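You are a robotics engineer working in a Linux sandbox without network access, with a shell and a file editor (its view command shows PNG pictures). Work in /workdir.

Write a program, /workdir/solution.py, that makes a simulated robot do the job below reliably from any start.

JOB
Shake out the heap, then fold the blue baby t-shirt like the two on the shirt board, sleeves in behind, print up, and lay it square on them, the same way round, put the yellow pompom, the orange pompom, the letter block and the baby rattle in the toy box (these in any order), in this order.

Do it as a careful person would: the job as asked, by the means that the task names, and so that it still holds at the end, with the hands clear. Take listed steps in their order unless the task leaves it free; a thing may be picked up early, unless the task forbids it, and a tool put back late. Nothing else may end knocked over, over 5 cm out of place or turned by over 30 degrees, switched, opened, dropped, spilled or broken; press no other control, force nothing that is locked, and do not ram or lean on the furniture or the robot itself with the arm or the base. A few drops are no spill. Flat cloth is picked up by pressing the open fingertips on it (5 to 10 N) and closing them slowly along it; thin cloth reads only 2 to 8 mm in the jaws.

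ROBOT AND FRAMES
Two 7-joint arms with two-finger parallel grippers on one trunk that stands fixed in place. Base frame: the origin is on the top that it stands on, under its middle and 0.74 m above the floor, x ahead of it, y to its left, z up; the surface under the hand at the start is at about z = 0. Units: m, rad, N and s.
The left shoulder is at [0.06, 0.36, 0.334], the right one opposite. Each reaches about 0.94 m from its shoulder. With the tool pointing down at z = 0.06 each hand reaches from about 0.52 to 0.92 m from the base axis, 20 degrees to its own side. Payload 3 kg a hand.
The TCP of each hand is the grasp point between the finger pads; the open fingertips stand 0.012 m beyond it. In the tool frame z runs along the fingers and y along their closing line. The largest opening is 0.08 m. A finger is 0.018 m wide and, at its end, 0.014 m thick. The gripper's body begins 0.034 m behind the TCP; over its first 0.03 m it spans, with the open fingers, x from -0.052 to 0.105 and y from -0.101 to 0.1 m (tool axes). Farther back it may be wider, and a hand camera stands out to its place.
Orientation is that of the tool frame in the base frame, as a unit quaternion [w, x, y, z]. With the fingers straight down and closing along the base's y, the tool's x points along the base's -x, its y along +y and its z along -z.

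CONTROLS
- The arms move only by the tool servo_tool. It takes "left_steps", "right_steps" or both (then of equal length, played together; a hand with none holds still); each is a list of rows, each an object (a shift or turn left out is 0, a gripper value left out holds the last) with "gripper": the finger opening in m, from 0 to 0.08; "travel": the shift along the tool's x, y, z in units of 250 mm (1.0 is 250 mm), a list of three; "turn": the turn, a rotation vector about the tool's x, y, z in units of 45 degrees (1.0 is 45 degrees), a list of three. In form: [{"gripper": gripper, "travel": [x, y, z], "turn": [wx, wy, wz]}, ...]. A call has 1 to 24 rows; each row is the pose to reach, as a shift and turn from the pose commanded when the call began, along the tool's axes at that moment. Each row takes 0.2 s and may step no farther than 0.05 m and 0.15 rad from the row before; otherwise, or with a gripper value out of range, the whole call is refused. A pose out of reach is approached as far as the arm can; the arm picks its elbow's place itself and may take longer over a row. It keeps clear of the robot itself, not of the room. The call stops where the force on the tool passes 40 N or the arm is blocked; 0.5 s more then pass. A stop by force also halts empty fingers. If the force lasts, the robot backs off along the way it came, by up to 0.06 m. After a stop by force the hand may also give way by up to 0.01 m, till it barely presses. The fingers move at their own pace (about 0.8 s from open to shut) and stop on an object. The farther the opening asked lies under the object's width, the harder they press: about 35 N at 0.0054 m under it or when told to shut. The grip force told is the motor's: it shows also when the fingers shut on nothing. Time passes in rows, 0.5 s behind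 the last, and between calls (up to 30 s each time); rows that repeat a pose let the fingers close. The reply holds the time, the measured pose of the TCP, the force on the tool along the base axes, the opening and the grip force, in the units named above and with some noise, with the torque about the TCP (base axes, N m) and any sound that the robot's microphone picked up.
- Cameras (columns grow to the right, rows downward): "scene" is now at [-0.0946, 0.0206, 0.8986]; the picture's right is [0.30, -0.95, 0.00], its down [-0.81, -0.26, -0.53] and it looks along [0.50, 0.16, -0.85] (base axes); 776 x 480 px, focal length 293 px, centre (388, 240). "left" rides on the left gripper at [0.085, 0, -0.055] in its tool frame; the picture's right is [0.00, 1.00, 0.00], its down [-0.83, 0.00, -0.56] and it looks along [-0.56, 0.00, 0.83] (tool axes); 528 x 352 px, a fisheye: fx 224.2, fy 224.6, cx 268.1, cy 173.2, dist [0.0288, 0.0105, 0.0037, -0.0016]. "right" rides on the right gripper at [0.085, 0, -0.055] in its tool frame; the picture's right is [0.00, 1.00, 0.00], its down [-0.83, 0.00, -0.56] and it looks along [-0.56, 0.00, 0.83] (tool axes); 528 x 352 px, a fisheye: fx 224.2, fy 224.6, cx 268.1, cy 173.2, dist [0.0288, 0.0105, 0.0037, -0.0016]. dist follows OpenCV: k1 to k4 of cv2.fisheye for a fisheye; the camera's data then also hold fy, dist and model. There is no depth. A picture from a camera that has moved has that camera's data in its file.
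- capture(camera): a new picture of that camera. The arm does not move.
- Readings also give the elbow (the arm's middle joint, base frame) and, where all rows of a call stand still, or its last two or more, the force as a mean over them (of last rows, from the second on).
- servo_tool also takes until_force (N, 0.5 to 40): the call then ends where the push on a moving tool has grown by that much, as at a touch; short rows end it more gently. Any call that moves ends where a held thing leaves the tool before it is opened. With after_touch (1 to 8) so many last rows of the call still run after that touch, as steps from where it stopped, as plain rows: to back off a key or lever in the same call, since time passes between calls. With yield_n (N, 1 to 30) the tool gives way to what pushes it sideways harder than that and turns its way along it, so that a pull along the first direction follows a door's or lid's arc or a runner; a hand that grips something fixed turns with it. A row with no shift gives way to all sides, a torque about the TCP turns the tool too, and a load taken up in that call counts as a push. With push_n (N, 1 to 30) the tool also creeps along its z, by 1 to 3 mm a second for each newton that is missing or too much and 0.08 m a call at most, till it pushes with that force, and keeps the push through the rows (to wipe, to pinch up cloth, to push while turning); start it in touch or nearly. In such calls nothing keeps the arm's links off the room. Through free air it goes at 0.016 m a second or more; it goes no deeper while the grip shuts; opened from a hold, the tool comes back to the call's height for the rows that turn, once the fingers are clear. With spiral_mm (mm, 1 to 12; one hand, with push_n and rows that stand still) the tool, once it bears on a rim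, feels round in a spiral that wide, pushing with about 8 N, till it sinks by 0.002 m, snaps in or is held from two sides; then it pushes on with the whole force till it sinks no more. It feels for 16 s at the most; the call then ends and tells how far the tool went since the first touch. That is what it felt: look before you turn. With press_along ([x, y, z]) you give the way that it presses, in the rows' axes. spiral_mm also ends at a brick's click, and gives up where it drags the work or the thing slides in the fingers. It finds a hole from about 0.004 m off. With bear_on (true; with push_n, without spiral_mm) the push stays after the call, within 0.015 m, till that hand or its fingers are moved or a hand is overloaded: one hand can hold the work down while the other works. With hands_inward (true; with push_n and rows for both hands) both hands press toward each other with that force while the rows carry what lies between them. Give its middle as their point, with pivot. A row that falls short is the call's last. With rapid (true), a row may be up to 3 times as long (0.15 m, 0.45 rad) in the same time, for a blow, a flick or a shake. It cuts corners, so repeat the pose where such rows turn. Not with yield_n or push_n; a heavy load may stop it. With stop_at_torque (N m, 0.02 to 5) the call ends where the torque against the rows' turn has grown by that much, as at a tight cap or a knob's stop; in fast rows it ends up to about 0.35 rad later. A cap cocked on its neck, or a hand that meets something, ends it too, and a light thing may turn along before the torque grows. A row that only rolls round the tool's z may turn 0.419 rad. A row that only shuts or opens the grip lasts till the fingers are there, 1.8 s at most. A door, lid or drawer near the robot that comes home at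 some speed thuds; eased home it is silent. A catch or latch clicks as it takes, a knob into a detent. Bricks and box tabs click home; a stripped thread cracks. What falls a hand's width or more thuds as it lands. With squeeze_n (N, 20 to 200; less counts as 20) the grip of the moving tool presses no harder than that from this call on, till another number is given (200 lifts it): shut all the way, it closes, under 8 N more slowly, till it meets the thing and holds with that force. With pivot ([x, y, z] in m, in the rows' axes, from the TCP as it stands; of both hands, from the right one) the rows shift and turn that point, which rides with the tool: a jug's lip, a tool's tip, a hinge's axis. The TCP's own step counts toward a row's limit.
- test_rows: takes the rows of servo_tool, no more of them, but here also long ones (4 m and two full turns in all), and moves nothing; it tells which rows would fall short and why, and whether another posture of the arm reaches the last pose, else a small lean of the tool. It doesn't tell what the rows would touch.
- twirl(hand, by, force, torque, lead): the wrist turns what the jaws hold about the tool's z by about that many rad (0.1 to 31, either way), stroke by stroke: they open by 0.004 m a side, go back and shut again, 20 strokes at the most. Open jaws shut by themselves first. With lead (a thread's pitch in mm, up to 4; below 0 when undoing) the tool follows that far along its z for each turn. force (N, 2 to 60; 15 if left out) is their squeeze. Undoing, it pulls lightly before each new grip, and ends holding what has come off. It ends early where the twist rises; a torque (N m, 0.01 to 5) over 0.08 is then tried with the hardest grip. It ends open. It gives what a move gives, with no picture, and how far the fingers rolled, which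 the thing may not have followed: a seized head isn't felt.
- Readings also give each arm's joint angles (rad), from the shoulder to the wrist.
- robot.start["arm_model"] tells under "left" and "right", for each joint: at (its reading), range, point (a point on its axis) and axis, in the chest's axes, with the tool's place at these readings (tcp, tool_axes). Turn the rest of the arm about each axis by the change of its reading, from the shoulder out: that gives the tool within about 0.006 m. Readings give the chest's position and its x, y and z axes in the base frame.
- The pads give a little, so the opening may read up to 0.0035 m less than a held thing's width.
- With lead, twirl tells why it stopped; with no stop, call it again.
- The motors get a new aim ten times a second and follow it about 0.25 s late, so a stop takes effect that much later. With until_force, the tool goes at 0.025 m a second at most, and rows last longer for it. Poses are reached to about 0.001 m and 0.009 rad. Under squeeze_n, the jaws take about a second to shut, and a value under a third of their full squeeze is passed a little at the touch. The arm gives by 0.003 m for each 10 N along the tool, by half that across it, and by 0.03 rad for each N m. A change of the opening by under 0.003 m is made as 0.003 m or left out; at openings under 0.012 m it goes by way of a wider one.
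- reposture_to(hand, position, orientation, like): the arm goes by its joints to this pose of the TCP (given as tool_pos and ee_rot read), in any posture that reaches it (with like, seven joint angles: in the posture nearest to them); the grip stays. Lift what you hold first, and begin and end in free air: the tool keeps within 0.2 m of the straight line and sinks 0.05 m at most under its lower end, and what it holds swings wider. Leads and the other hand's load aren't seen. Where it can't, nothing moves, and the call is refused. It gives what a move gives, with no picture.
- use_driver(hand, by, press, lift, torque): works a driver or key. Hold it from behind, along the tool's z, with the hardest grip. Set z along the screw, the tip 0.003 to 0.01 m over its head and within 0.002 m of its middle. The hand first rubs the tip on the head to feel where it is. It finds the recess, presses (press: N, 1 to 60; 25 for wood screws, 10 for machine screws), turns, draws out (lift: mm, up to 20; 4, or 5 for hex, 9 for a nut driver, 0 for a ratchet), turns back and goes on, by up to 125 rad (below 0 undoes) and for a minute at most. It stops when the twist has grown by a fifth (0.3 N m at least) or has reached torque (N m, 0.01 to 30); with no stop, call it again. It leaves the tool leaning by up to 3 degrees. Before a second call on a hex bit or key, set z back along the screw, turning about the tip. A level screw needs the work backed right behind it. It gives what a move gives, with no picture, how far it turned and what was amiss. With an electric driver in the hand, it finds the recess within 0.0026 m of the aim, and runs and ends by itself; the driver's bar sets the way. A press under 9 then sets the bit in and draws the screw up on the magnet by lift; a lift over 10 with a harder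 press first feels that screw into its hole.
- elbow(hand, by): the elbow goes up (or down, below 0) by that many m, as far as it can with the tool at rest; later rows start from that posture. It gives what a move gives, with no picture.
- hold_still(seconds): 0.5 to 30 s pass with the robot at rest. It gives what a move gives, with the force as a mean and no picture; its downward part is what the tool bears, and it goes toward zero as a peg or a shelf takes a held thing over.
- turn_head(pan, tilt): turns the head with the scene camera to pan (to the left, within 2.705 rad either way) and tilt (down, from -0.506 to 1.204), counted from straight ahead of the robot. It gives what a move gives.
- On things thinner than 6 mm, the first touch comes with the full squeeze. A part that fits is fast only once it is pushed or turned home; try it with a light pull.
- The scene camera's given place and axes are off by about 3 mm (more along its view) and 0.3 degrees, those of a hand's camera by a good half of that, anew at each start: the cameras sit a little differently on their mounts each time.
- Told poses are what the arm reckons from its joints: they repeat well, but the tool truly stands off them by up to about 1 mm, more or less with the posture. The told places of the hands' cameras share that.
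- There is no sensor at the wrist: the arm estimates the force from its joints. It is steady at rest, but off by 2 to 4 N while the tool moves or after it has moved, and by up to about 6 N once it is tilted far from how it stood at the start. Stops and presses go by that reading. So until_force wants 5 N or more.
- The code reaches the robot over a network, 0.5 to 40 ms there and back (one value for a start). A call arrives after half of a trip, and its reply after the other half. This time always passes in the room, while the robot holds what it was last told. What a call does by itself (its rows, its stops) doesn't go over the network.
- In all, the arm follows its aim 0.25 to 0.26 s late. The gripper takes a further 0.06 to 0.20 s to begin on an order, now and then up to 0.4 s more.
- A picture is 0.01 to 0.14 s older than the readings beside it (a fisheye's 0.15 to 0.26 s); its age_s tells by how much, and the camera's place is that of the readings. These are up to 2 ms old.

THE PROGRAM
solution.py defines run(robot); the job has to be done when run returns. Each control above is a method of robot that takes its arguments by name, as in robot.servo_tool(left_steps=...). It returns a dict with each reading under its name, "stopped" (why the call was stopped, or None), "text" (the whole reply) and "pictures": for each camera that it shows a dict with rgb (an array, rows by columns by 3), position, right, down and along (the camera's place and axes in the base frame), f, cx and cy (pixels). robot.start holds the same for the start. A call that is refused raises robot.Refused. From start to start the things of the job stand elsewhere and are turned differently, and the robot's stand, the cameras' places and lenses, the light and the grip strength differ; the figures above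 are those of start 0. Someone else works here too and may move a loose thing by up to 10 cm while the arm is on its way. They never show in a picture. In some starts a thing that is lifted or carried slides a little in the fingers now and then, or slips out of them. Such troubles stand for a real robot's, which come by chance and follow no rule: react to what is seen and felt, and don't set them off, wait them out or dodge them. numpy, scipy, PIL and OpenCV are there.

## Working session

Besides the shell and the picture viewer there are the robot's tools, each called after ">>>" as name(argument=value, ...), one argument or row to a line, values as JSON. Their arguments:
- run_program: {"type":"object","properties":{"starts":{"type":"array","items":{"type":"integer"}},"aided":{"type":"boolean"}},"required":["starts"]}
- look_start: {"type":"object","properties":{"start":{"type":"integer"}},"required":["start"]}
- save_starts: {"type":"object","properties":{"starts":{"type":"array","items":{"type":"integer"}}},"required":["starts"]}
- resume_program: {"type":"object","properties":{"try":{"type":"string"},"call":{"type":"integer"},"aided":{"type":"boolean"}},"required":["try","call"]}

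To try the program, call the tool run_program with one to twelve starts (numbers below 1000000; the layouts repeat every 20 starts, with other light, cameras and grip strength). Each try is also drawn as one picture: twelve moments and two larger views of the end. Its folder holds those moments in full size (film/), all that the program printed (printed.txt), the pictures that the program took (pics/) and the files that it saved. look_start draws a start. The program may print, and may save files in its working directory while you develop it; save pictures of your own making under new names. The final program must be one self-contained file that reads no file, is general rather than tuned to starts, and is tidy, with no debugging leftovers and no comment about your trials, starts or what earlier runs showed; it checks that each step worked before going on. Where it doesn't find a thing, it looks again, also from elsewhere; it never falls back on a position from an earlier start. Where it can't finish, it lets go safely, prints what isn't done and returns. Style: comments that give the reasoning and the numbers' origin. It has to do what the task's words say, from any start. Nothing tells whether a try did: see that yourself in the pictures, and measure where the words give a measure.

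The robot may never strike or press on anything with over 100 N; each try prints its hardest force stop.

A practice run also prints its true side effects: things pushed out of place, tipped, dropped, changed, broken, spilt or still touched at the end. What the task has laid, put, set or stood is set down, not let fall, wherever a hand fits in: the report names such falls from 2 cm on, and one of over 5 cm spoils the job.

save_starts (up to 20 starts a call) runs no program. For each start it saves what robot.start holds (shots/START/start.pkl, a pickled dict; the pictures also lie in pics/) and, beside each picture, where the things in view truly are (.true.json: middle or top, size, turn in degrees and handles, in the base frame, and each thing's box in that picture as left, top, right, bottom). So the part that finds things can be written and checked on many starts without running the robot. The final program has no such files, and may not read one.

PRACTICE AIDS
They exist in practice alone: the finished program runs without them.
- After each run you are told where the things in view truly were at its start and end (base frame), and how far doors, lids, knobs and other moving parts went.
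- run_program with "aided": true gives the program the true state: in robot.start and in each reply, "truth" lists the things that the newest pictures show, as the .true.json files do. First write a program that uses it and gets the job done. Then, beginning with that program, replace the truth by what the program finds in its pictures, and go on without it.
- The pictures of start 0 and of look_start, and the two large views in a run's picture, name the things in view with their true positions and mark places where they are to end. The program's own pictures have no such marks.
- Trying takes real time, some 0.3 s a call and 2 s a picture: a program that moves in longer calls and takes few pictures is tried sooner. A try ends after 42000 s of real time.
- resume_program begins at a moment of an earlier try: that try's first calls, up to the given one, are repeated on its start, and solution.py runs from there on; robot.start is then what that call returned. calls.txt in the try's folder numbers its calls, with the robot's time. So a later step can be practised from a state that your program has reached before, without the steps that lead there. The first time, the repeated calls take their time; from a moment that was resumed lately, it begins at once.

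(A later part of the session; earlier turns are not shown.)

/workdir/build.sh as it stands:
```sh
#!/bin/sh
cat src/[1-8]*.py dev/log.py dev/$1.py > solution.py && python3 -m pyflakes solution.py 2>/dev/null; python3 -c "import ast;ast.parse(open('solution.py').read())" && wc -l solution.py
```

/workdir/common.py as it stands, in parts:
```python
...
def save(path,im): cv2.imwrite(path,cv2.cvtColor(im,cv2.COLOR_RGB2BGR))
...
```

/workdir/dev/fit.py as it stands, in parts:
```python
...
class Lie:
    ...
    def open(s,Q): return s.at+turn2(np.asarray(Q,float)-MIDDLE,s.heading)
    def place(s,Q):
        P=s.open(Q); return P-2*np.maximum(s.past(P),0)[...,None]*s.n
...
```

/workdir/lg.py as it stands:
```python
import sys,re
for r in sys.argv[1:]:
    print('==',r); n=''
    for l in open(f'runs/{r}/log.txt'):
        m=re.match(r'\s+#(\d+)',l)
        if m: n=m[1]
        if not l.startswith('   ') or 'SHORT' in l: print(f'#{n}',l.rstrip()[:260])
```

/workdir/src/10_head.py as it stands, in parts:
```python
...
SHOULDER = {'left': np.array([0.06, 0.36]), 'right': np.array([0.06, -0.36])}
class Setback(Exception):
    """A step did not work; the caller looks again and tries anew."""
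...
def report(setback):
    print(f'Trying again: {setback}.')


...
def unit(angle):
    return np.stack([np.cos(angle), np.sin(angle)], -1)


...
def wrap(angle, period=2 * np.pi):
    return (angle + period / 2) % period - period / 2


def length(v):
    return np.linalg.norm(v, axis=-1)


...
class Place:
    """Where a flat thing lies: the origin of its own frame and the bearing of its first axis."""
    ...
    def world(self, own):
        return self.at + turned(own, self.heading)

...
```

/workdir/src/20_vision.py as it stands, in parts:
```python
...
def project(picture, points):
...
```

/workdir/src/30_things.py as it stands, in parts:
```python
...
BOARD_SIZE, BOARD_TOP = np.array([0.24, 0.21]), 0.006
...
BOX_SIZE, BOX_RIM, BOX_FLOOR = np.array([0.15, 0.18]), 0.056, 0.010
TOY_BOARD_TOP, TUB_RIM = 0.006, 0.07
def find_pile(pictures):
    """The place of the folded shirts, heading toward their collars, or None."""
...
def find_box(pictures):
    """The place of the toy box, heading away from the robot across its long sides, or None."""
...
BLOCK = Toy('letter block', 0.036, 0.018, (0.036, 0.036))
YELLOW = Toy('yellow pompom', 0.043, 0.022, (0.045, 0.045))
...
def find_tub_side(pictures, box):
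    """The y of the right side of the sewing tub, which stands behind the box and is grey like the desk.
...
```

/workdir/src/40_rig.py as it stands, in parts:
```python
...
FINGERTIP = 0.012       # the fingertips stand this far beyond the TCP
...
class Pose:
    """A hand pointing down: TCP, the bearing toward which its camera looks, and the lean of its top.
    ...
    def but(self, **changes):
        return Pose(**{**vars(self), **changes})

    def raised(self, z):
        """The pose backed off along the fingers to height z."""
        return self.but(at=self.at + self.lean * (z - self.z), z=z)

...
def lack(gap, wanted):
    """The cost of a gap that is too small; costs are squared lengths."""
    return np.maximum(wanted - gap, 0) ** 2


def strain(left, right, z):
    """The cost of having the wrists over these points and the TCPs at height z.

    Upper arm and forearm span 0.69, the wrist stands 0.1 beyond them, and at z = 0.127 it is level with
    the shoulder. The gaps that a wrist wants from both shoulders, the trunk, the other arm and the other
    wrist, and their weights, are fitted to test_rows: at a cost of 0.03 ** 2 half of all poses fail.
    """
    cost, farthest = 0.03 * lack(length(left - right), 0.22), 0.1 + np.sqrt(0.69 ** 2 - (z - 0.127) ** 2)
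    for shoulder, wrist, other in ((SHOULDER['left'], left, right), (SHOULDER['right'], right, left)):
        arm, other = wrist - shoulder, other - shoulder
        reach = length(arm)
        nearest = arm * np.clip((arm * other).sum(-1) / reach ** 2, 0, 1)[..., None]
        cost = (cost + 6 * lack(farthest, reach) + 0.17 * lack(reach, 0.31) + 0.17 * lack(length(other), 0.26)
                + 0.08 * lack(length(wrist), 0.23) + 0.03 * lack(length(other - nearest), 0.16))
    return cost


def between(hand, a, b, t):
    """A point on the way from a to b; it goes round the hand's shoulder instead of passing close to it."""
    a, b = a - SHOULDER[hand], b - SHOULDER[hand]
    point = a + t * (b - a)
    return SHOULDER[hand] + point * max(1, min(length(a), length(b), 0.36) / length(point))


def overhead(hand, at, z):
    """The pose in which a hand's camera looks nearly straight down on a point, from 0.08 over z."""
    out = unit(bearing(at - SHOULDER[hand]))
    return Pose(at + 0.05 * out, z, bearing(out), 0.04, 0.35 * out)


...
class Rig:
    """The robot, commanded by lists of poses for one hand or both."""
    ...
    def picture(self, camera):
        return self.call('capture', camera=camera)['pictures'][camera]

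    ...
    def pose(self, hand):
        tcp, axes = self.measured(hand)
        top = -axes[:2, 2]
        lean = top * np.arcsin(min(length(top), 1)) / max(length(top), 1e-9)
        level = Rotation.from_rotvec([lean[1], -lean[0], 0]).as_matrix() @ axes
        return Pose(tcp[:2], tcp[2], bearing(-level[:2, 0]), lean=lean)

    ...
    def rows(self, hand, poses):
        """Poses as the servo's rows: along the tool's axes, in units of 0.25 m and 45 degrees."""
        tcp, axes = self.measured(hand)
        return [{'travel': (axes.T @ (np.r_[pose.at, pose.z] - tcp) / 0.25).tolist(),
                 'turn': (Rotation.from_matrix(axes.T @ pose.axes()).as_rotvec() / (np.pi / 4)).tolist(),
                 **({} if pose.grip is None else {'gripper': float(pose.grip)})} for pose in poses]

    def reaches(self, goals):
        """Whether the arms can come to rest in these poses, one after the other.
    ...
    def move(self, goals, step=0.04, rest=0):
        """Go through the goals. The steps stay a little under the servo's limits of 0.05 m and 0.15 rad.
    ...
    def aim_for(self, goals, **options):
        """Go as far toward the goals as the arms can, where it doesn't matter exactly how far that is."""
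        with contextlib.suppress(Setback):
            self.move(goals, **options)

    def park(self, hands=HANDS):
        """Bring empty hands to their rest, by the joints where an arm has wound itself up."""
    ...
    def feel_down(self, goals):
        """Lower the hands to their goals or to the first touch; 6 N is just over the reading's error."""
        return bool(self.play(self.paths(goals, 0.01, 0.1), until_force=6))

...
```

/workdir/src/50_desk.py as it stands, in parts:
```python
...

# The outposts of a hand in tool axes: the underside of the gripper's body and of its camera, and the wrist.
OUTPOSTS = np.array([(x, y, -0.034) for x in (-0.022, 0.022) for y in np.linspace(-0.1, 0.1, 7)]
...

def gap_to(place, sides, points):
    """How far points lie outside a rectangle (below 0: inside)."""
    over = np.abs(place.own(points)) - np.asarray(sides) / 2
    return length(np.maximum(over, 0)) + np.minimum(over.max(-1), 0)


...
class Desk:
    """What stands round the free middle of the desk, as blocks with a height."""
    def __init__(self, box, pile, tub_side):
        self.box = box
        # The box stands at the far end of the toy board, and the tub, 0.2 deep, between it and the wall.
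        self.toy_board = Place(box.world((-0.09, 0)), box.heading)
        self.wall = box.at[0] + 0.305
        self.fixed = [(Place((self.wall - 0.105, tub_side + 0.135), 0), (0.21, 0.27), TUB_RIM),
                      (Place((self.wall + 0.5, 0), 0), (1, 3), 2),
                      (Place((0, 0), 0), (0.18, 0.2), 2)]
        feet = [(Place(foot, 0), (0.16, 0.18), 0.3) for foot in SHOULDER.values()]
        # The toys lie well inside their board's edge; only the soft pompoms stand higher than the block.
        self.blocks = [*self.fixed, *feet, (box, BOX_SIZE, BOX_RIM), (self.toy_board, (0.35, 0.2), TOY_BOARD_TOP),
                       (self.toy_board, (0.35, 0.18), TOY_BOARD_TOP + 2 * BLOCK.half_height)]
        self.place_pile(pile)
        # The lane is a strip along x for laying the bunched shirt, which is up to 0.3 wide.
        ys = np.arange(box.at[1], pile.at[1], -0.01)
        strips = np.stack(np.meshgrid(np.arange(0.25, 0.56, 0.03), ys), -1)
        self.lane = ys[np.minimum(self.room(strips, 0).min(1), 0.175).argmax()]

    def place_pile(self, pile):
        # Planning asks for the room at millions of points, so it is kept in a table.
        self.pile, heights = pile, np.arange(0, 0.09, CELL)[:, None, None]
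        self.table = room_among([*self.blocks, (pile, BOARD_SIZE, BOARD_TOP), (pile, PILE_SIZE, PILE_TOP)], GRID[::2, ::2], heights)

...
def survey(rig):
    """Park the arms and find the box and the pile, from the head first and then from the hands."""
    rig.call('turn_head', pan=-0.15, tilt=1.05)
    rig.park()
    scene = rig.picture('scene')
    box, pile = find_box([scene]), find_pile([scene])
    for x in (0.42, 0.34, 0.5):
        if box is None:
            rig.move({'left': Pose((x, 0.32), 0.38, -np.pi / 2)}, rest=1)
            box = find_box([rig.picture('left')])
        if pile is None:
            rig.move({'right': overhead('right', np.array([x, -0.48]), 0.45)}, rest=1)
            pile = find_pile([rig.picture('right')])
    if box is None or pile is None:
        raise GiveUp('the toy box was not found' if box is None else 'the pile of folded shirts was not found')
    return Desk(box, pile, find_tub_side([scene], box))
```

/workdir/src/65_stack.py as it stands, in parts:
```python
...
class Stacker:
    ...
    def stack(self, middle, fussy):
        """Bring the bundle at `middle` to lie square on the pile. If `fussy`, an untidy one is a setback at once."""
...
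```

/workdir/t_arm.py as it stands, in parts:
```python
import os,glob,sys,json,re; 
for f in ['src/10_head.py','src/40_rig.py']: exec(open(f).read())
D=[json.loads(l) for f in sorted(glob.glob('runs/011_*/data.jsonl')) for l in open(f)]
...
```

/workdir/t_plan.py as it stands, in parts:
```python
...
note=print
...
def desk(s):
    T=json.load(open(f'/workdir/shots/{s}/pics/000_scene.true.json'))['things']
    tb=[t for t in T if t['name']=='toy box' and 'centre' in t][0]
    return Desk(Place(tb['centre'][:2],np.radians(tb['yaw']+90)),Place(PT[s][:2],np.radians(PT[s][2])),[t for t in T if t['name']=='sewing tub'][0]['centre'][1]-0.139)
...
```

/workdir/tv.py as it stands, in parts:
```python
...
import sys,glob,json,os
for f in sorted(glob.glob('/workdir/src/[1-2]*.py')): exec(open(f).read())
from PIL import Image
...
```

View /workdir/pics/b.png

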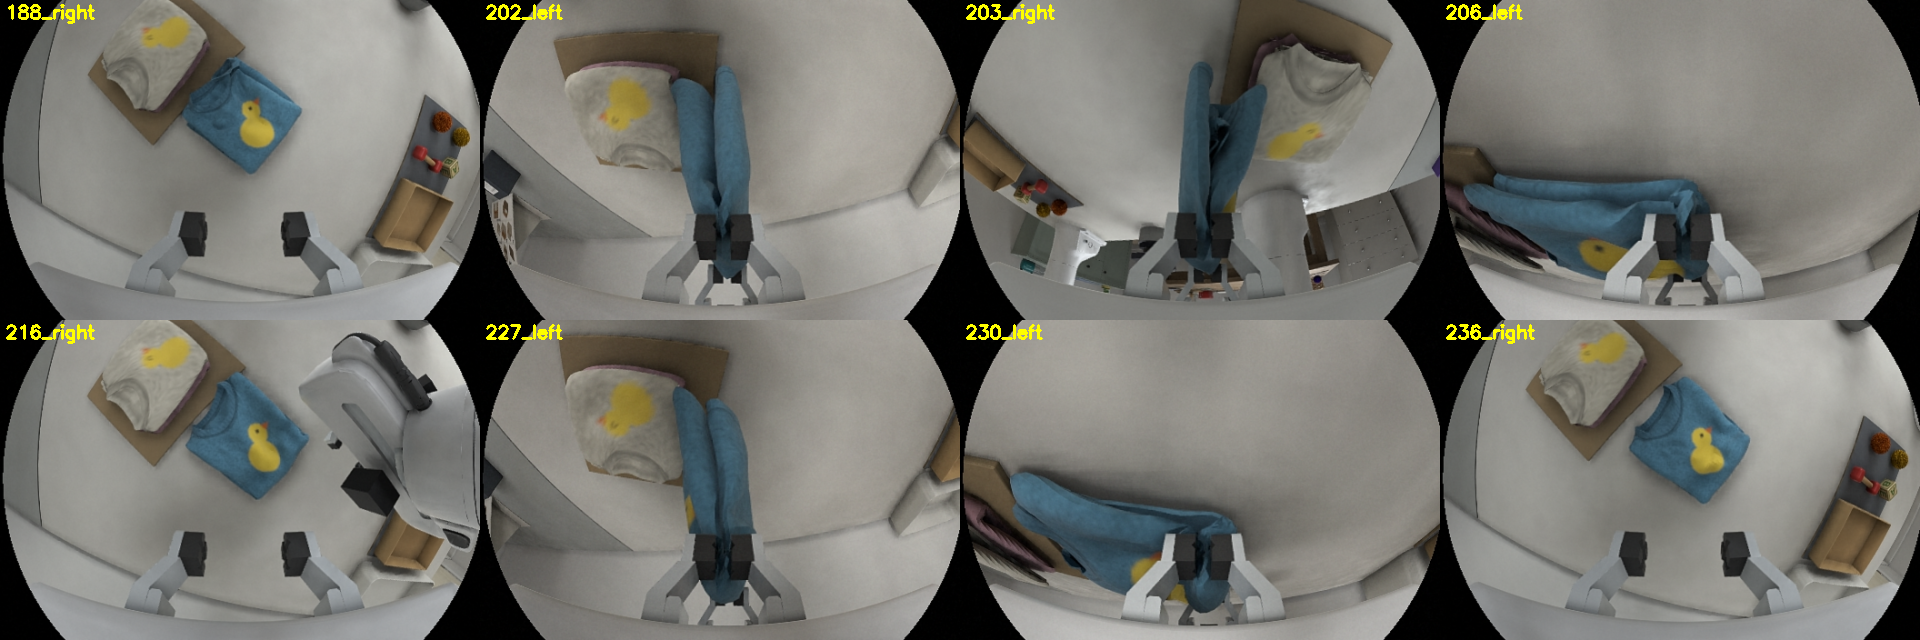

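View /workdir/pics/a.png

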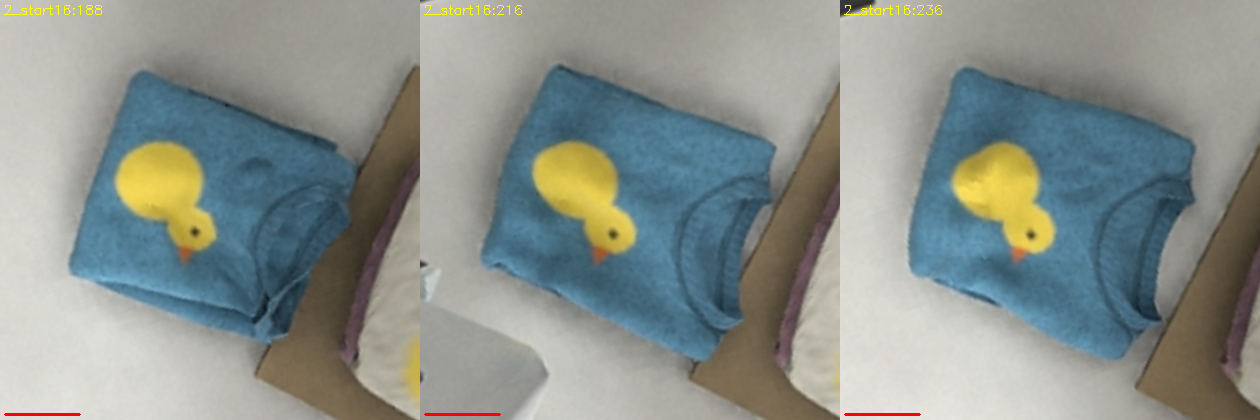

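```bash
cd /workdir; python3 lg.py 027_start{0,2,3,7,8,18} | grep -E "==|open_out|lay_out|stretch|no way|SETBACK" | cut -c1-190
```

```text
== 027_start0
#7 open_out: area 0.021 shown 0.16 flat False up False holds [] cost 0.31 at [ 0.566 -0.14 ] 112.0
#44 stretch to [ 0.42  -0.197] 30.0 way -114.0 cost 0.005
#53 open_out: area 0.0609 shown 0.46 flat False up True holds [0, 3] cost 0.047 at [ 0.409 -0.212] 243.0
#53 no way for hold 0 0
#53 lay_out 3 flips [False, True] from [ 0.412 -0.209] 245.0 to [ 0.421 -0.176] 180.0 cost 0.021 spares 3 crossing [-46. -70.]
#58 SETBACK the edge of the shirt is no longer where it was seen
#64 open_out: area 0.0609 shown 0.46 flat False up True holds [0, 3] cost 0.047 at [ 0.409 -0.212] 243.0
#84 stretch to [ 0.48  -0.076] 290.0 way 74.0 cost 0.009
#93 open_out: area 0.0511 shown 0.43 flat False up True holds [2] cost 0.376 at [ 0.484 -0.024] 133.0
#93 lay_out 2 flips [False, True] from [ 0.484 -0.024] 133.0 to [ 0.38  -0.137] 120.0 cost 0.007 spares 3 crossing [63. 50.]
#110 open_out: area 0.0869 shown 0.74 flat False up True holds [0, 1, 2] cost 0.155 at [ 0.383 -0.137] 121.0
#164 lay_out 0 flips [np.True_] from [ 0.35  -0.133] 135.0 to [ 0.42  -0.206] 340.0 cost 0.064 spares 3 crossing [-45. -20.]
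#184 open_out: area 0.0815 shown 0.53 flat False up False holds [0, 1, 3] cost 0.101 at [ 0.384 -0.183] 346.0
#184 lay_out 1 flips [False, True] from [ 0.384 -0.183] 346.0 to [ 0.5   -0.206] 20.0 cost 0.007 spares 3 crossing [-14.  20.]
#202 open_out: area 0.093 shown 0.86 flat True up False holds [0, 1, 2, 3] cost 0.146 at [ 0.482 -0.209] 21.0
#258 lay_out 0 flips [np.False_] from [ 0.482 -0.209] 21.0 to [ 0.42  -0.206] 340.0 cost 0.064 spares 3 crossing [ 21. -20.]
#277 open_out: area 0.0892 shown 0.72 flat True up False holds [0, 1] cost 0.065 at [ 0.407 -0.205] 340.0
== 027_start2
#7 open_out: area 0.0245 shown 0.17 flat False up False holds [] cost 0.247 at [ 0.485 -0.06 ] 178.0
#44 stretch to [ 0.42  -0.128] 50.0 way -94.0 cost 0.006
#53 open_out: area 0.0633 shown 0.53 flat False up True holds [1, 3] cost 0.369 at [ 0.419 -0.146] 125.0
#53 lay_out 1 flips [False, True] from [ 0.419 -0.146] 125.0 to [ 0.5   -0.087] 0.0 cost 0.019 spares 3 crossing [-55.   0.]
#71 open_out: area 0.0892 shown 0.65 flat True up False holds [0, 1, 3] cost 0.182 at [ 0.487 -0.087] 0.0
#93 lay_out 0 flips [np.False_] from [ 0.487 -0.087] 0.0 to [ 0.4   -0.057] 270.0 cost 0.103 spares 3 crossing [  0. -90.]
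#111 open_out: area 0.0912 shown 0.78 flat True up False holds [0, 1, 2, 3] cost 0.057 at [ 0.406 -0.057] 272.0
#155 SETBACK a hand did not get down to the cloth
== 027_start3
#7 open_out: area 0.0209 shown 0.14 flat False up False holds [] cost 0.18 at [ 0.342 -0.114] 170.0
#44 stretch to [ 0.38  -0.196] 20.0 way -124.0 cost 0.005
#53 open_out: area 0.0608 shown 0.51 flat False up True holds [1, 3] cost 0.131 at [ 0.373 -0.241] 98.0
#53 lay_out 1 flips [False, True] from [ 0.373 -0.241] 98.0 to [ 0.5   -0.145] 330.0 cost 0.007 spares 3 crossing [-82. -30.]
#71 open_out: area 0.085 shown 0.57 flat False up False holds [1, 2, 3] cost 0.208 at [ 0.483 -0.155] 336.0
#71 no way for hold 2 0
#71 lay_out 1 flips [False, True] from [ 0.483 -0.155] 336.0 to [ 0.5   -0.145] 330.0 cost 0.007 spares 3 crossing [-24. -30.]
#88 open_out: area 0.0851 shown 0.55 flat False up False holds [0, 1, 2, 3] cost 0.22 at [ 0.498 -0.136] 332.0
#140 lay_out 0 flips [np.False_] from [ 0.498 -0.136] 332.0 to [ 0.44  -0.196] 80.0 cost 0.06 spares 3 crossing [-28.  80.]
#171 open_out: area 0.085 shown 0.68 flat True up False holds [0, 1] cost 0.063 at [ 0.421 -0.209] 80.0
#199 SETBACK the hands did not get where they were sent: None
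== 027_start7
#7 open_out: area 0.0204 shown 0.14 flat False up False holds [] cost 0.414 at [0.513 0.005] 17.0
#44 stretch to [ 0.48  -0.245] 40.0 way -104.0 cost 0.01
#53 open_out: area 0.0531 shown 0.34 flat False up True holds [0] cost 0.335 at [ 0.481 -0.28 ] 318.0
#109 lay_out 0 flips [np.True_] from [ 0.481 -0.28 ] 318.0 to [ 0.42  -0.164] 250.0 cost 0.11 spares 3 crossing [-42.  70.]
#129 open_out: area 0.0706 shown 0.31 flat False up True holds [0, 1] cost 0.073 at [ 0.419 -0.158] 251.0
#129 lay_out 1 flips [False, True] from [ 0.399 -0.119] 253.0 to [ 0.421 -0.165] 180.0 cost 0.02 spares 3 crossing [73.  0.]
#159 open_out: area 0.0686 shown 0.32 flat False up True holds [0, 2, 3] cost 0.182 at [ 0.426 -0.154] 164.0
#195 lay_out 0 flips [np.True_] from [ 0.393 -0.177] 183.0 to [ 0.46  -0.185] 90.0 cost 0.112 spares 1 crossing [ 3. 90.]
#213 open_out: area 0.0924 shown 0.82 flat True up False holds [0, 1, 2, 3] cost 0.116 at [ 0.438 -0.196] 96.0
#244 SETBACK a hand did not get down to the cloth
== 027_start8
#7 open_out: area 0.0206 shown 0.13 flat False up False holds [] cost 0.325 at [0.343 0.008] 168.0
#44 stretch to [ 0.44  -0.126] 50.0 way -94.0 cost 0.006
#53 open_out: area 0.0667 shown 0.47 flat False up False holds [0, 2, 3] cost 0.165 at [ 0.449 -0.106] 265.0
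#53 no way for hold 0 0
#53 lay_out 2 flips [False, True] from [ 0.439 -0.102] 258.0 to [ 0.381 -0.056] 180.0 cost 0.042 spares 3 crossing [  8. -70.]
#70 SETBACK the hands did not get where they were sent: None
#77 open_out: area 0.0851 shown 0.52 flat False up False holds [0, 1, 2, 3] cost 0.209 at [ 0.384 -0.012] 184.0
#112 lay_out 0 flips [np.False_] from [ 0.363 -0.018] 186.0 to [ 0.38  -0.066] 110.0 cost 0.097 spares 1 crossing [  6. -70.]
#132 open_out: area 0.082 shown 0.5 flat False up False holds [0, 1, 3] cost 0.132 at [ 0.391 -0.077] 113.0
#132 no way for hold 1 0
#146 lay_out 0 flips [np.False_] from [ 0.391 -0.077] 113.0 to [ 0.46  -0.035] 270.0 cost 0.149 spares 3 crossing [-67.  90.]
#166 open_out: area 0.0863 shown 0.68 flat True up False holds [0, 1, 3] cost 0.111 at [ 0.477 -0.028] 273.0
#166 no way for hold 0 0
#166 lay_out 1 flips [False, True] from [ 0.477 -0.028] 273.0 to [ 0.34  -0.046] 190.0 cost 0.02 spares 3 crossing [-87.  10.]
#186 open_out: area 0.086 shown 0.63 flat True up True holds [0, 1] cost 0.185 at [ 0.343 -0.029] 191.0
#199 lay_out 0 flips [np.True_] from [ 0.343 -0.029] 191.0 to [ 0.4   -0.066] 30.0 cost 0.09 spares 3 crossing [11. 30.]
#218 open_out: area 0.0908 shown 0.78 flat True up False holds [0, 1, 2] cost 0.088 at [ 0.392 -0.061] 27.0
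#231 SETBACK the hands did not get where they were sent: stopped in row 3 (left hand): the force on the tool passed its limit at 59 N (the readings are from after the stop); the commanded po
== 027_start18
#7 open_out: area 0.0211 shown 0.16 flat False up False holds [] cost 0.318 at [ 0.57  -0.138] 112.0
#44 stretch to [ 0.4   -0.217] 30.0 way -114.0 cost 0.007
#53 open_out: area 0.0612 shown 0.49 flat False up False holds [1, 3] cost 0.316 at [ 0.413 -0.257] 99.0
#53 lay_out 1 flips [False, True] from [ 0.413 -0.257] 99.0 to [ 0.52  -0.167] 330.0 cost 0.009 spares 3 crossing [-81. -30.]
#71 open_out: area 0.091 shown 0.71 flat True up True holds [0, 1, 2, 3] cost 0.231 at [ 0.517 -0.154] 331.0
#95 lay_out 0 flips [np.True_] from [ 0.517 -0.154] 331.0 to [ 0.5   -0.216] 250.0 cost 0.054 spares 3 crossing [-29.  70.]
#116 open_out: area 0.0885 shown 0.67 flat True up False holds [0, 1, 3] cost 0.056 at [ 0.509 -0.225] 251.0
#160 SETBACK the hands did not get where they were sent: None
```

```bash
cd /workdir; cat > sv.py <<'E'
# sv.py run ...: top views of the scene pictures that open_out judged -> pics/a.png
import sys,glob,json,os,re
for f in sorted(glob.glob('/workdir/src/[1-2]*.py')): exec(open(f).read())
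from PIL import Image
N=int(os.environ.get('N',230)); H=0.3; rows=[]
for r in sys.argv[1:]:
    fs=sorted(glob.glob(f'/workdir/runs/{r}/pics/*.png')); fs=[f for f in fs if not f.split('/')[-1].startswith('000')]
    k=-1; tiles=[]; last=''
    for l in open(f'/workdir/runs/{r}/log.txt'):
        m=re.match(r'\s+#(\d+) pic',l)
        if m: k+=1; n=m[1]
        if l.startswith('stretch'): last='str'
        if l.startswith('lay_out'): last='h'+l.split()[1]
        if l.startswith('SETBACK'): last+='!'
        if l.startswith('open_out') and last:
            f=fs[k]; p=json.load(open(f[:-4]+'.json')); p['rgb']=np.array(Image.open(f).convert('RGB'))
            g=np.array([0.45,-0.2])+H-2*H/N*np.stack(np.meshgrid(np.arange(N),np.arange(N),indexing='ij'),-1)
            u,v=project(p,np.dstack([g,np.full((N,N),0.004)]))
            im=cv2.remap(p['rgb'],np.float32(u-.5),np.float32(v-.5),cv2.INTER_CUBIC)
            cv2.putText(im,f'{r[9:]}#{n} {last}',(3,14),0,0.45,(255,0,0),1); tiles.append(im); last='?'
    rows.append(tiles[:8])
w=max(map(len,rows)); Z=np.zeros((N,N,3),np.uint8)
Image.fromarray(np.vstack([np.hstack(t+[Z]*(w-len(t))) for t in rows])).save('/workdir/pics/a.png')
E
python3 sv.py 027_start{0,2,3,7,8,18}
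```

```text
(no output)
```

View /workdir/pics/a.png

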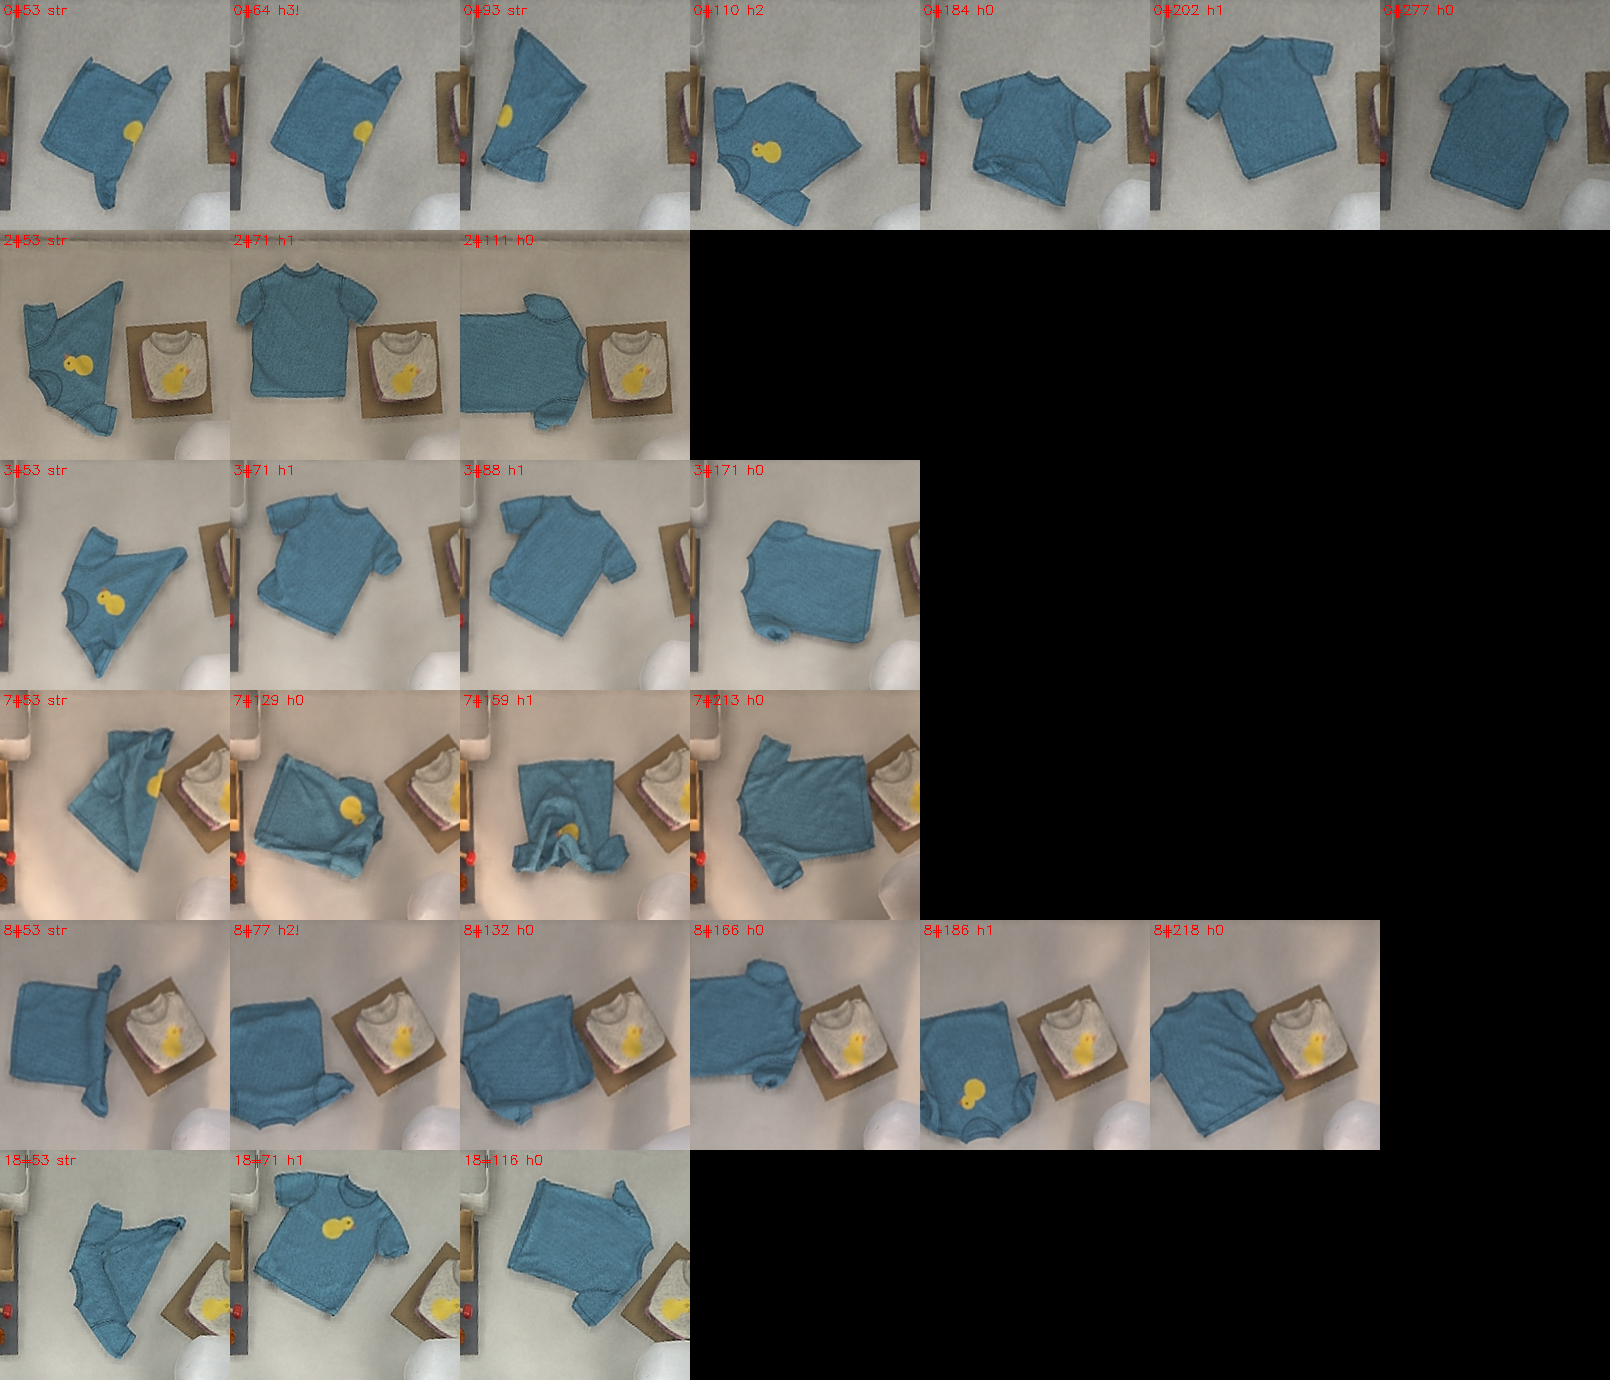

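```bash
cd /workdir; python3 - <<'E'
import cv2,numpy as np,glob
a=cv2.imread('runs/032_start16/pics/216_right.png')[20:330,300:528]
fs=sorted(glob.glob('runs/031_start0/film/*.png'))
b=cv2.imread(fs[4]); print(b.shape,len(fs))
a=cv2.resize(a,None,fx=2.4,fy=2.4,interpolation=cv2.INTER_CUBIC)
b=cv2.resize(b,(int(b.shape[1]*a.shape[0]/b.shape[0]),a.shape[0]))
cv2.imwrite('pics/a.png',np.hstack([a,b]))
E
```

```text
(400, 640, 3) 12
```

View /workdir/pics/a.png

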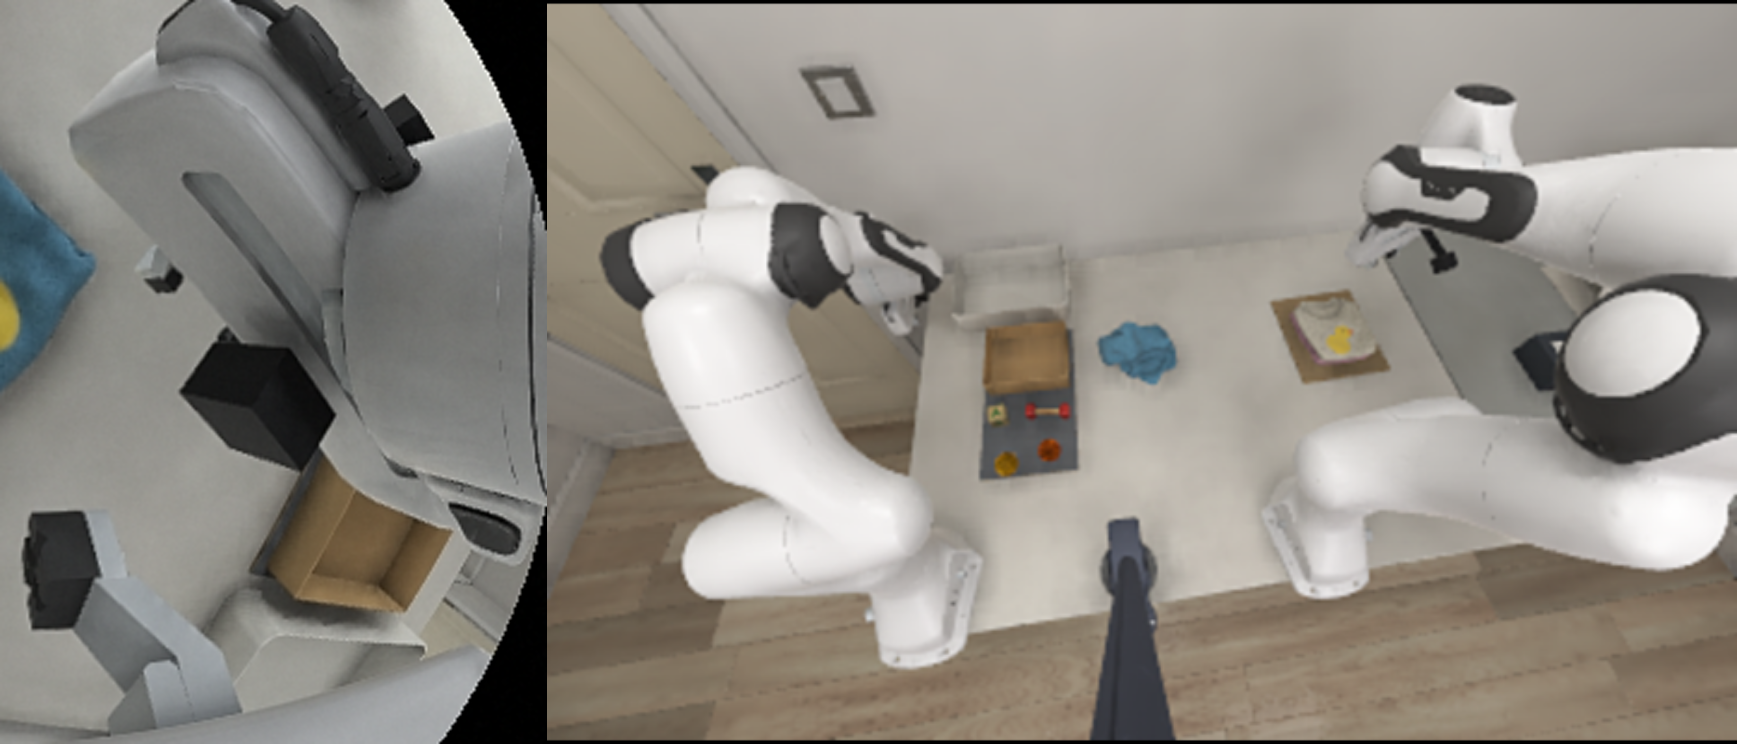

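```bash
cd /workdir; python3 - <<'E'
import re
def sub(f,a,b,n=1):
    s=open(f).read(); assert s.count(a)>=1,(f,a); open(f,'w').write(s.replace(a,b) if n==0 else s.replace(a,b,n))
def cut(f,a,b,new):
    s=open(f).read(); i=s.index(a); j=s.index(b,i) if b else len(s); open(f,'w').write(s[:i]+new+s[j:])

# ---- rig
cut('src/40_rig.py','def strain(left, right, z):','def between(','''def strain(hand, wrist, z):
    """The cost of having a wrist over a point and its TCP at height z.

    Upper arm and forearm span 0.69, the wrist stands 0.1 beyond them, and at z = 0.127 it is level with
    the shoulder. The gaps that it wants from both shoulders and the trunk, and their weights, are fitted
    to test_rows: at a cost of 0.03 ** 2 half of all poses fail.
    """
    reach, farthest = length(wrist - SHOULDER[hand]), 0.1 + np.sqrt(0.69 ** 2 - (z - 0.127) ** 2)
    return (6 * lack(farthest, reach) + 0.17 * lack(reach, 0.31) + 3 * lack(reach, 0.27)
            + 0.17 * lack(length(wrist + SHOULDER[hand] * (-1, 1)), 0.26) + 0.08 * lack(length(wrist), 0.23))


def jostling(left, right):
    """The cost, fitted likewise, of each wrist's nearness to the other wrist and to the other arm."""
    cost = 0.03 * lack(length(left - right), 0.22)
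    for shoulder, wrist, other in ((SHOULDER['left'], left, right), (SHOULDER['right'], right, left)):
        arm, other = wrist - shoulder, other - shoulder
        nearest = arm * np.clip((arm * other).sum(-1) / length(arm) ** 2, 0, 1)[..., None]
        cost = cost + 0.03 * lack(length(other - nearest), 0.16)
    return cost


''')

# ---- desk
cut('src/50_desk.py',"# The outposts of a hand","def gap_to(",'''# The outposts of a hand in tool axes: the undersides of the gripper's body, of its camera and of the
# block on its other side, and the wrist.
OUTPOSTS = np.array([(x, y, -0.034) for x in (-0.022, 0.022) for y in np.linspace(-0.1, 0.1, 7)]
                    + [(x, y, -0.040) for x in (0.07, 0.105) for y in (-0.03, 0.03)] + [(-0.052, 0, -0.044)]
                    + [(*(0.07 * unit(k * np.pi / 3)), -0.28) for k in range(6)])


''')
cut('src/50_desk.py',"        # The toys lie well inside","    def place_pile",'''        # The toys lie well inside their board's edge; the pompoms, at its near end, stand higher than the block.
        toys = [(self.toy_board, (0.35, 0.18), TOY_BOARD_TOP + 2 * BLOCK.half_height),
                (Place(box.world((-0.225, 0)), box.heading), (0.08, 0.18), TOY_BOARD_TOP + 2 * YELLOW.half_height)]
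        self.blocks = [*self.fixed, *feet, *toys, (box, BOX_SIZE, BOX_RIM), (self.toy_board, (0.35, 0.2), TOY_BOARD_TOP)]
        # The lane is a strip along x for laying the bunched shirt, which is up to 0.3 wide, beside the toys.
        self.lane = box.at[1] - 0.28
        self.place_pile(pile)

''')
sub('src/50_desk.py',"    return Desk(box, pile, find_tub_side([scene], box))",'''    # The head's places are up to 0.015 off; a hand's camera, which looks straight down, does better.
    rig.aim_for({'left': Pose(box.at + (0.03, -0.1), 0.36, -np.pi / 2, lean=(0, -0.2))}, rest=1)
    close = rig.picture('left')
    box = find_box([close]) or box
    note('tub', find_tub_side([scene], box), find_tub_side([close], box))
    rig.park(['left'])
    return Desk(box, pile, find_tub_side([close], box))''')

open('src/52_board.py','w').write('''

# ---------------------------------------------------------------- sliding the shirt board

# A push is given by the edge that is pushed (its bearing in the board's axes), the slant of the board's way to that
# edge's normal, the bend of the way in rad/m and its length. The board stays flush with both fingertips while the
# line of force passes between them; its friction acts about 0.087 from its middle.
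PUSHES = np.array([(edge, slant, bend, run) for edge in (np.pi / 2, -np.pi / 2) for slant in np.arange(-0.3, 0.31, 0.1)
                   for bend in np.arange(-4, 4.1, 0.5) for run in np.arange(0.02, 0.31, 0.01)
                   if abs(BOARD_SIZE[1] / 2 * slant + 0.087 ** 2 * bend) < 0.032])
TURN_WEIGHT = 0.12      # a turn of the board counts by how far it moves the board's ends


def pushed(place, pushes, part):
    """The board's middle and heading after a part of each push; at -1, from where the push leads to `place`."""
    edge, slant, bend, run = np.transpose(pushes)
    turn = part * run * bend
    chord = part * run * np.sinc(turn / (2 * np.pi))
    return place.at - chord[..., None] * unit(place.heading + edge + slant + turn / 2), place.heading + turn


def apart(a, b):
    return np.hypot(length(a.at - b.at), TURN_WEIGHT * wrap(a.heading - b.heading))


def pushes_toward(start, goal):
    """The pushes, best first, that bring the board to the goal, alone or with one more."""
    def states(place, part):
        at, heading = pushed(place, PUSHES, part)
        # Between two pushes the board keeps clear of the shirt on its left, the desk's end and the arm's foot.
        astray = (lack(max(start.at[1], goal.at[1]) + 0.01, at[:, 1]) + lack(at[:, 0], min(start.at[0], goal.at[0]) - 0.02)
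                  + lack(at[:, 1], min(start.at[1], goal.at[1], -0.56) - 0.02))
        effort = 0.01 ** 2 + ((PUSHES[:, 1:] * (0.02, 0.0015, 0.02)) ** 2).sum(1)
        return np.column_stack([at, TURN_WEIGHT * heading]), effort + astray

    after, first_cost = states(start, 1)
    before, second_cost = states(goal, -1)
    # The second push's cost enters the neighbour search as a fourth coordinate.
    seconds = np.vstack([np.column_stack([before, np.sqrt(second_cost)]), (*goal.at, TURN_WEIGHT * goal.heading, 0)])
    rest = cKDTree(seconds).query(np.column_stack([after, np.zeros(len(after))]))[0]
    return PUSHES[np.argsort(first_cost + rest ** 2)]


class Board:
    """The shirt board is slid aside to make room for the flat shirt, fetched for the left hand, and put back.

    The right hand pushes it by its left or right edge with both fingertips, so that the pile isn't touched.
    """

    def __init__(self, rig, desk):
        self.rig, self.desk, self.home = rig, desk, None

    def find(self):
        for shift in (0, 0.08, -0.06):
            known = self.desk.pile
            self.rig.aim_for({'right': overhead('right', known.at + (shift, 0), 0.32 + abs(shift))}, rest=1)
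            pile = find_pile([self.rig.picture('right')])
            if pile:
                # A print that lies astray on the board may suggest the wrong end for the collars.
                self.desk.place_pile(Place(pile.at, known.heading + wrap(pile.heading - known.heading, np.pi)))
                note('board', pile.at, np.degrees(self.desk.pile.heading).round(1))
                return self.desk.pile
        raise Setback('the pile of folded shirts was not found')

    def pusher(self, push, part, gap=0.009):
        """The hand's pose in a push. It leans away so that its camera clears the pile, also with the blue shirt on it.

        The fingertips then pass 0.001 over the desk and meet the board when the TCP is 0.009 from its edge.
        """
        at, heading = pushed(self.desk.pile, push, part)
        out = heading + push[0]
        return Pose(at + (BOARD_SIZE[1] / 2 + gap) * unit(out), PUSH_Z, out, 0.08, PUSH_LEAN * unit(out))

    def push_toward(self, goal):
        for push in pushes_toward(self.desk.pile, goal)[:200:10]:
            first, last = self.pusher(push, 0, gap=0.025), self.pusher(push, 1, gap=0.02)
            way = [self.pusher(push, part) for part in np.linspace(0, 1, 2 + int(push[3] / 0.025))]
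            if self.rig.reaches({'right': [first.raised(0.15), first, *way]}):
                break
        else:
            raise Setback('the shirt board is out of reach')
        note('push', push, 'to', *pushed(self.desk.pile, push, 1), 'goal', goal.at, round(goal.heading, 2))
        self.rig.move({'right': [first.raised(0.15), first.raised(0.04)]})
        self.rig.feel_down({'right': first})
        if self.rig.pose('right').z > first.z + 0.003:
            raise Setback('the fingers did not get down beside the shirt board')
        self.home = self.home or self.desk.pile
        self.desk.place_pile(Place(*pushed(self.desk.pile, push, 1)))
        self.rig.move({'right': [*way, last, last.raised(0.15)]}, step=0.03)

    def slide(self, goal, slack):
        for _ in range(7):
            if apart(self.find(), goal) < slack:
                return
            try:
                self.push_toward(goal)
            except Setback as setback:
                report(setback)
                self.rig.park(['right'])
        if apart(self.find(), goal) > 2 * slack:
            raise Setback('the shirt board does not go where it is pushed')

    def aside(self):
        """Its place near the desk's end, which is at least 0.89 to the right of the box."""
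        return Place((np.clip(self.desk.pile.at[0], 0.38, 0.46), self.desk.box.at[1] - 0.78), 0)

    def put_back(self):
        if self.home:
            self.slide(self.home, 0.015)


PUSH_Z, PUSH_LEAN = 0.0155, 0.4
''')
E
cat > dev/x.py <<'E'
import traceback
def run(robot):
  global PUSH_Z, PUSH_LEAN
  g=Rig(robot)
  try:
    d=survey(g); note('box',d.box.at,round(d.box.heading,3),'pile',d.pile.at,np.degrees(d.pile.heading))
    note([(t['name'],t['centre'][:2],t['yaw']) for t in robot.start['truth'] if t['name'] in ('toy box','sewing tub') and 'centre' in t])
    if LANE in (7,16): PUSH_Z,PUSH_LEAN=0.0148,0.25
    B=Board(g,d)
    B.slide(B.aside(),0.03); B.slide(Place((0.42,-0.385),0),0.02); B.put_back()
    if LANE in (8,11):
        q=Pose((0.45,d.box.at[1]-1.02),0.12,0,0); g.move({'right':q}); g.picture('right'); g.feel_down({'right':q.but(z=-0.01)}); note('cabinet',g.pose('right').z-FINGERTIP); g.move({'right':q})
  except Exception as e: note('FAILED',traceback.format_exc()[-600:])
  g.park(); g.picture('scene')
E
cat > dev/t_push.py <<'E'
exec(open('/workdir/t_plan.py').read().split("if __name__")[0])
np.set_printoptions(precision=2,suppress=True)
for s in range(20):
    d=desk(s); home=now=d.pile; out=f'{s:2d}'
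    for goal,slack in ((Board(None,d).aside(),0.03),(Place((0.42,-0.385),0),0.02),(home,0.015)):
        n=0; L=0
        while apart(now,goal)>slack and n<6:
            p=pushes_toward(now,goal)[0]; now=Place(*pushed(now,p,1)); n+=1; L+=p[3]
        out+=f' | {n} {L:.2f} {apart(now,goal):.3f}'
    print(out)
E
python3 dev/t_push.py; ./build.sh x
```

```text
 0 | 1 0.07 0.003 | 2 0.23 0.001 | 1 0.16 0.007
 1 | 1 0.16 0.007 | 2 0.23 0.003 | 2 0.30 0.001
 2 | 1 0.18 0.008 | 1 0.14 0.003 | 2 0.23 0.002
 3 | 2 0.10 0.007 | 1 0.22 0.008 | 2 0.17 0.009
 4 | 1 0.18 0.005 | 1 0.21 0.006 | 2 0.29 0.003
 5 | 1 0.11 0.005 | 1 0.25 0.007 | 1 0.14 0.006
 6 | 1 0.08 0.005 | 1 0.24 0.010 | 1 0.16 0.006
 7 | 3 0.23 0.007 | 1 0.24 0.004 | 3 0.36 0.009
 8 | 2 0.23 0.009 | 1 0.17 0.006 | 2 0.33 0.002
 9 | 2 0.13 0.018 | 1 0.26 0.007 | 1 0.19 0.006
10 | 3 0.31 0.003 | 1 0.14 0.004 | 2 0.31 0.002
11 | 2 0.18 0.019 | 1 0.29 0.004 | 1 0.15 0.006
12 | 1 0.05 0.007 | 1 0.13 0.006 | 1 0.08 0.000
13 | 2 0.23 0.006 | 1 0.15 0.006 | 2 0.25 0.004
14 | 1 0.06 0.009 | 1 0.20 0.010 | 1 0.14 0.004
15 | 2 0.16 0.006 | 1 0.17 0.008 | 2 0.31 0.002
16 | 3 0.21 0.011 | 1 0.20 0.006 | 2 0.37 0.004
17 | 1 0.19 0.008 | 1 0.24 0.007 | 2 0.25 0.003
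18 | 3 0.25 0.009 | 1 0.24 0.010 | 3 0.35 0.006
19 | 2 0.15 0.010 | 1 0.21 0.002 | 2 0.27 0.001
1845 solution.py
```

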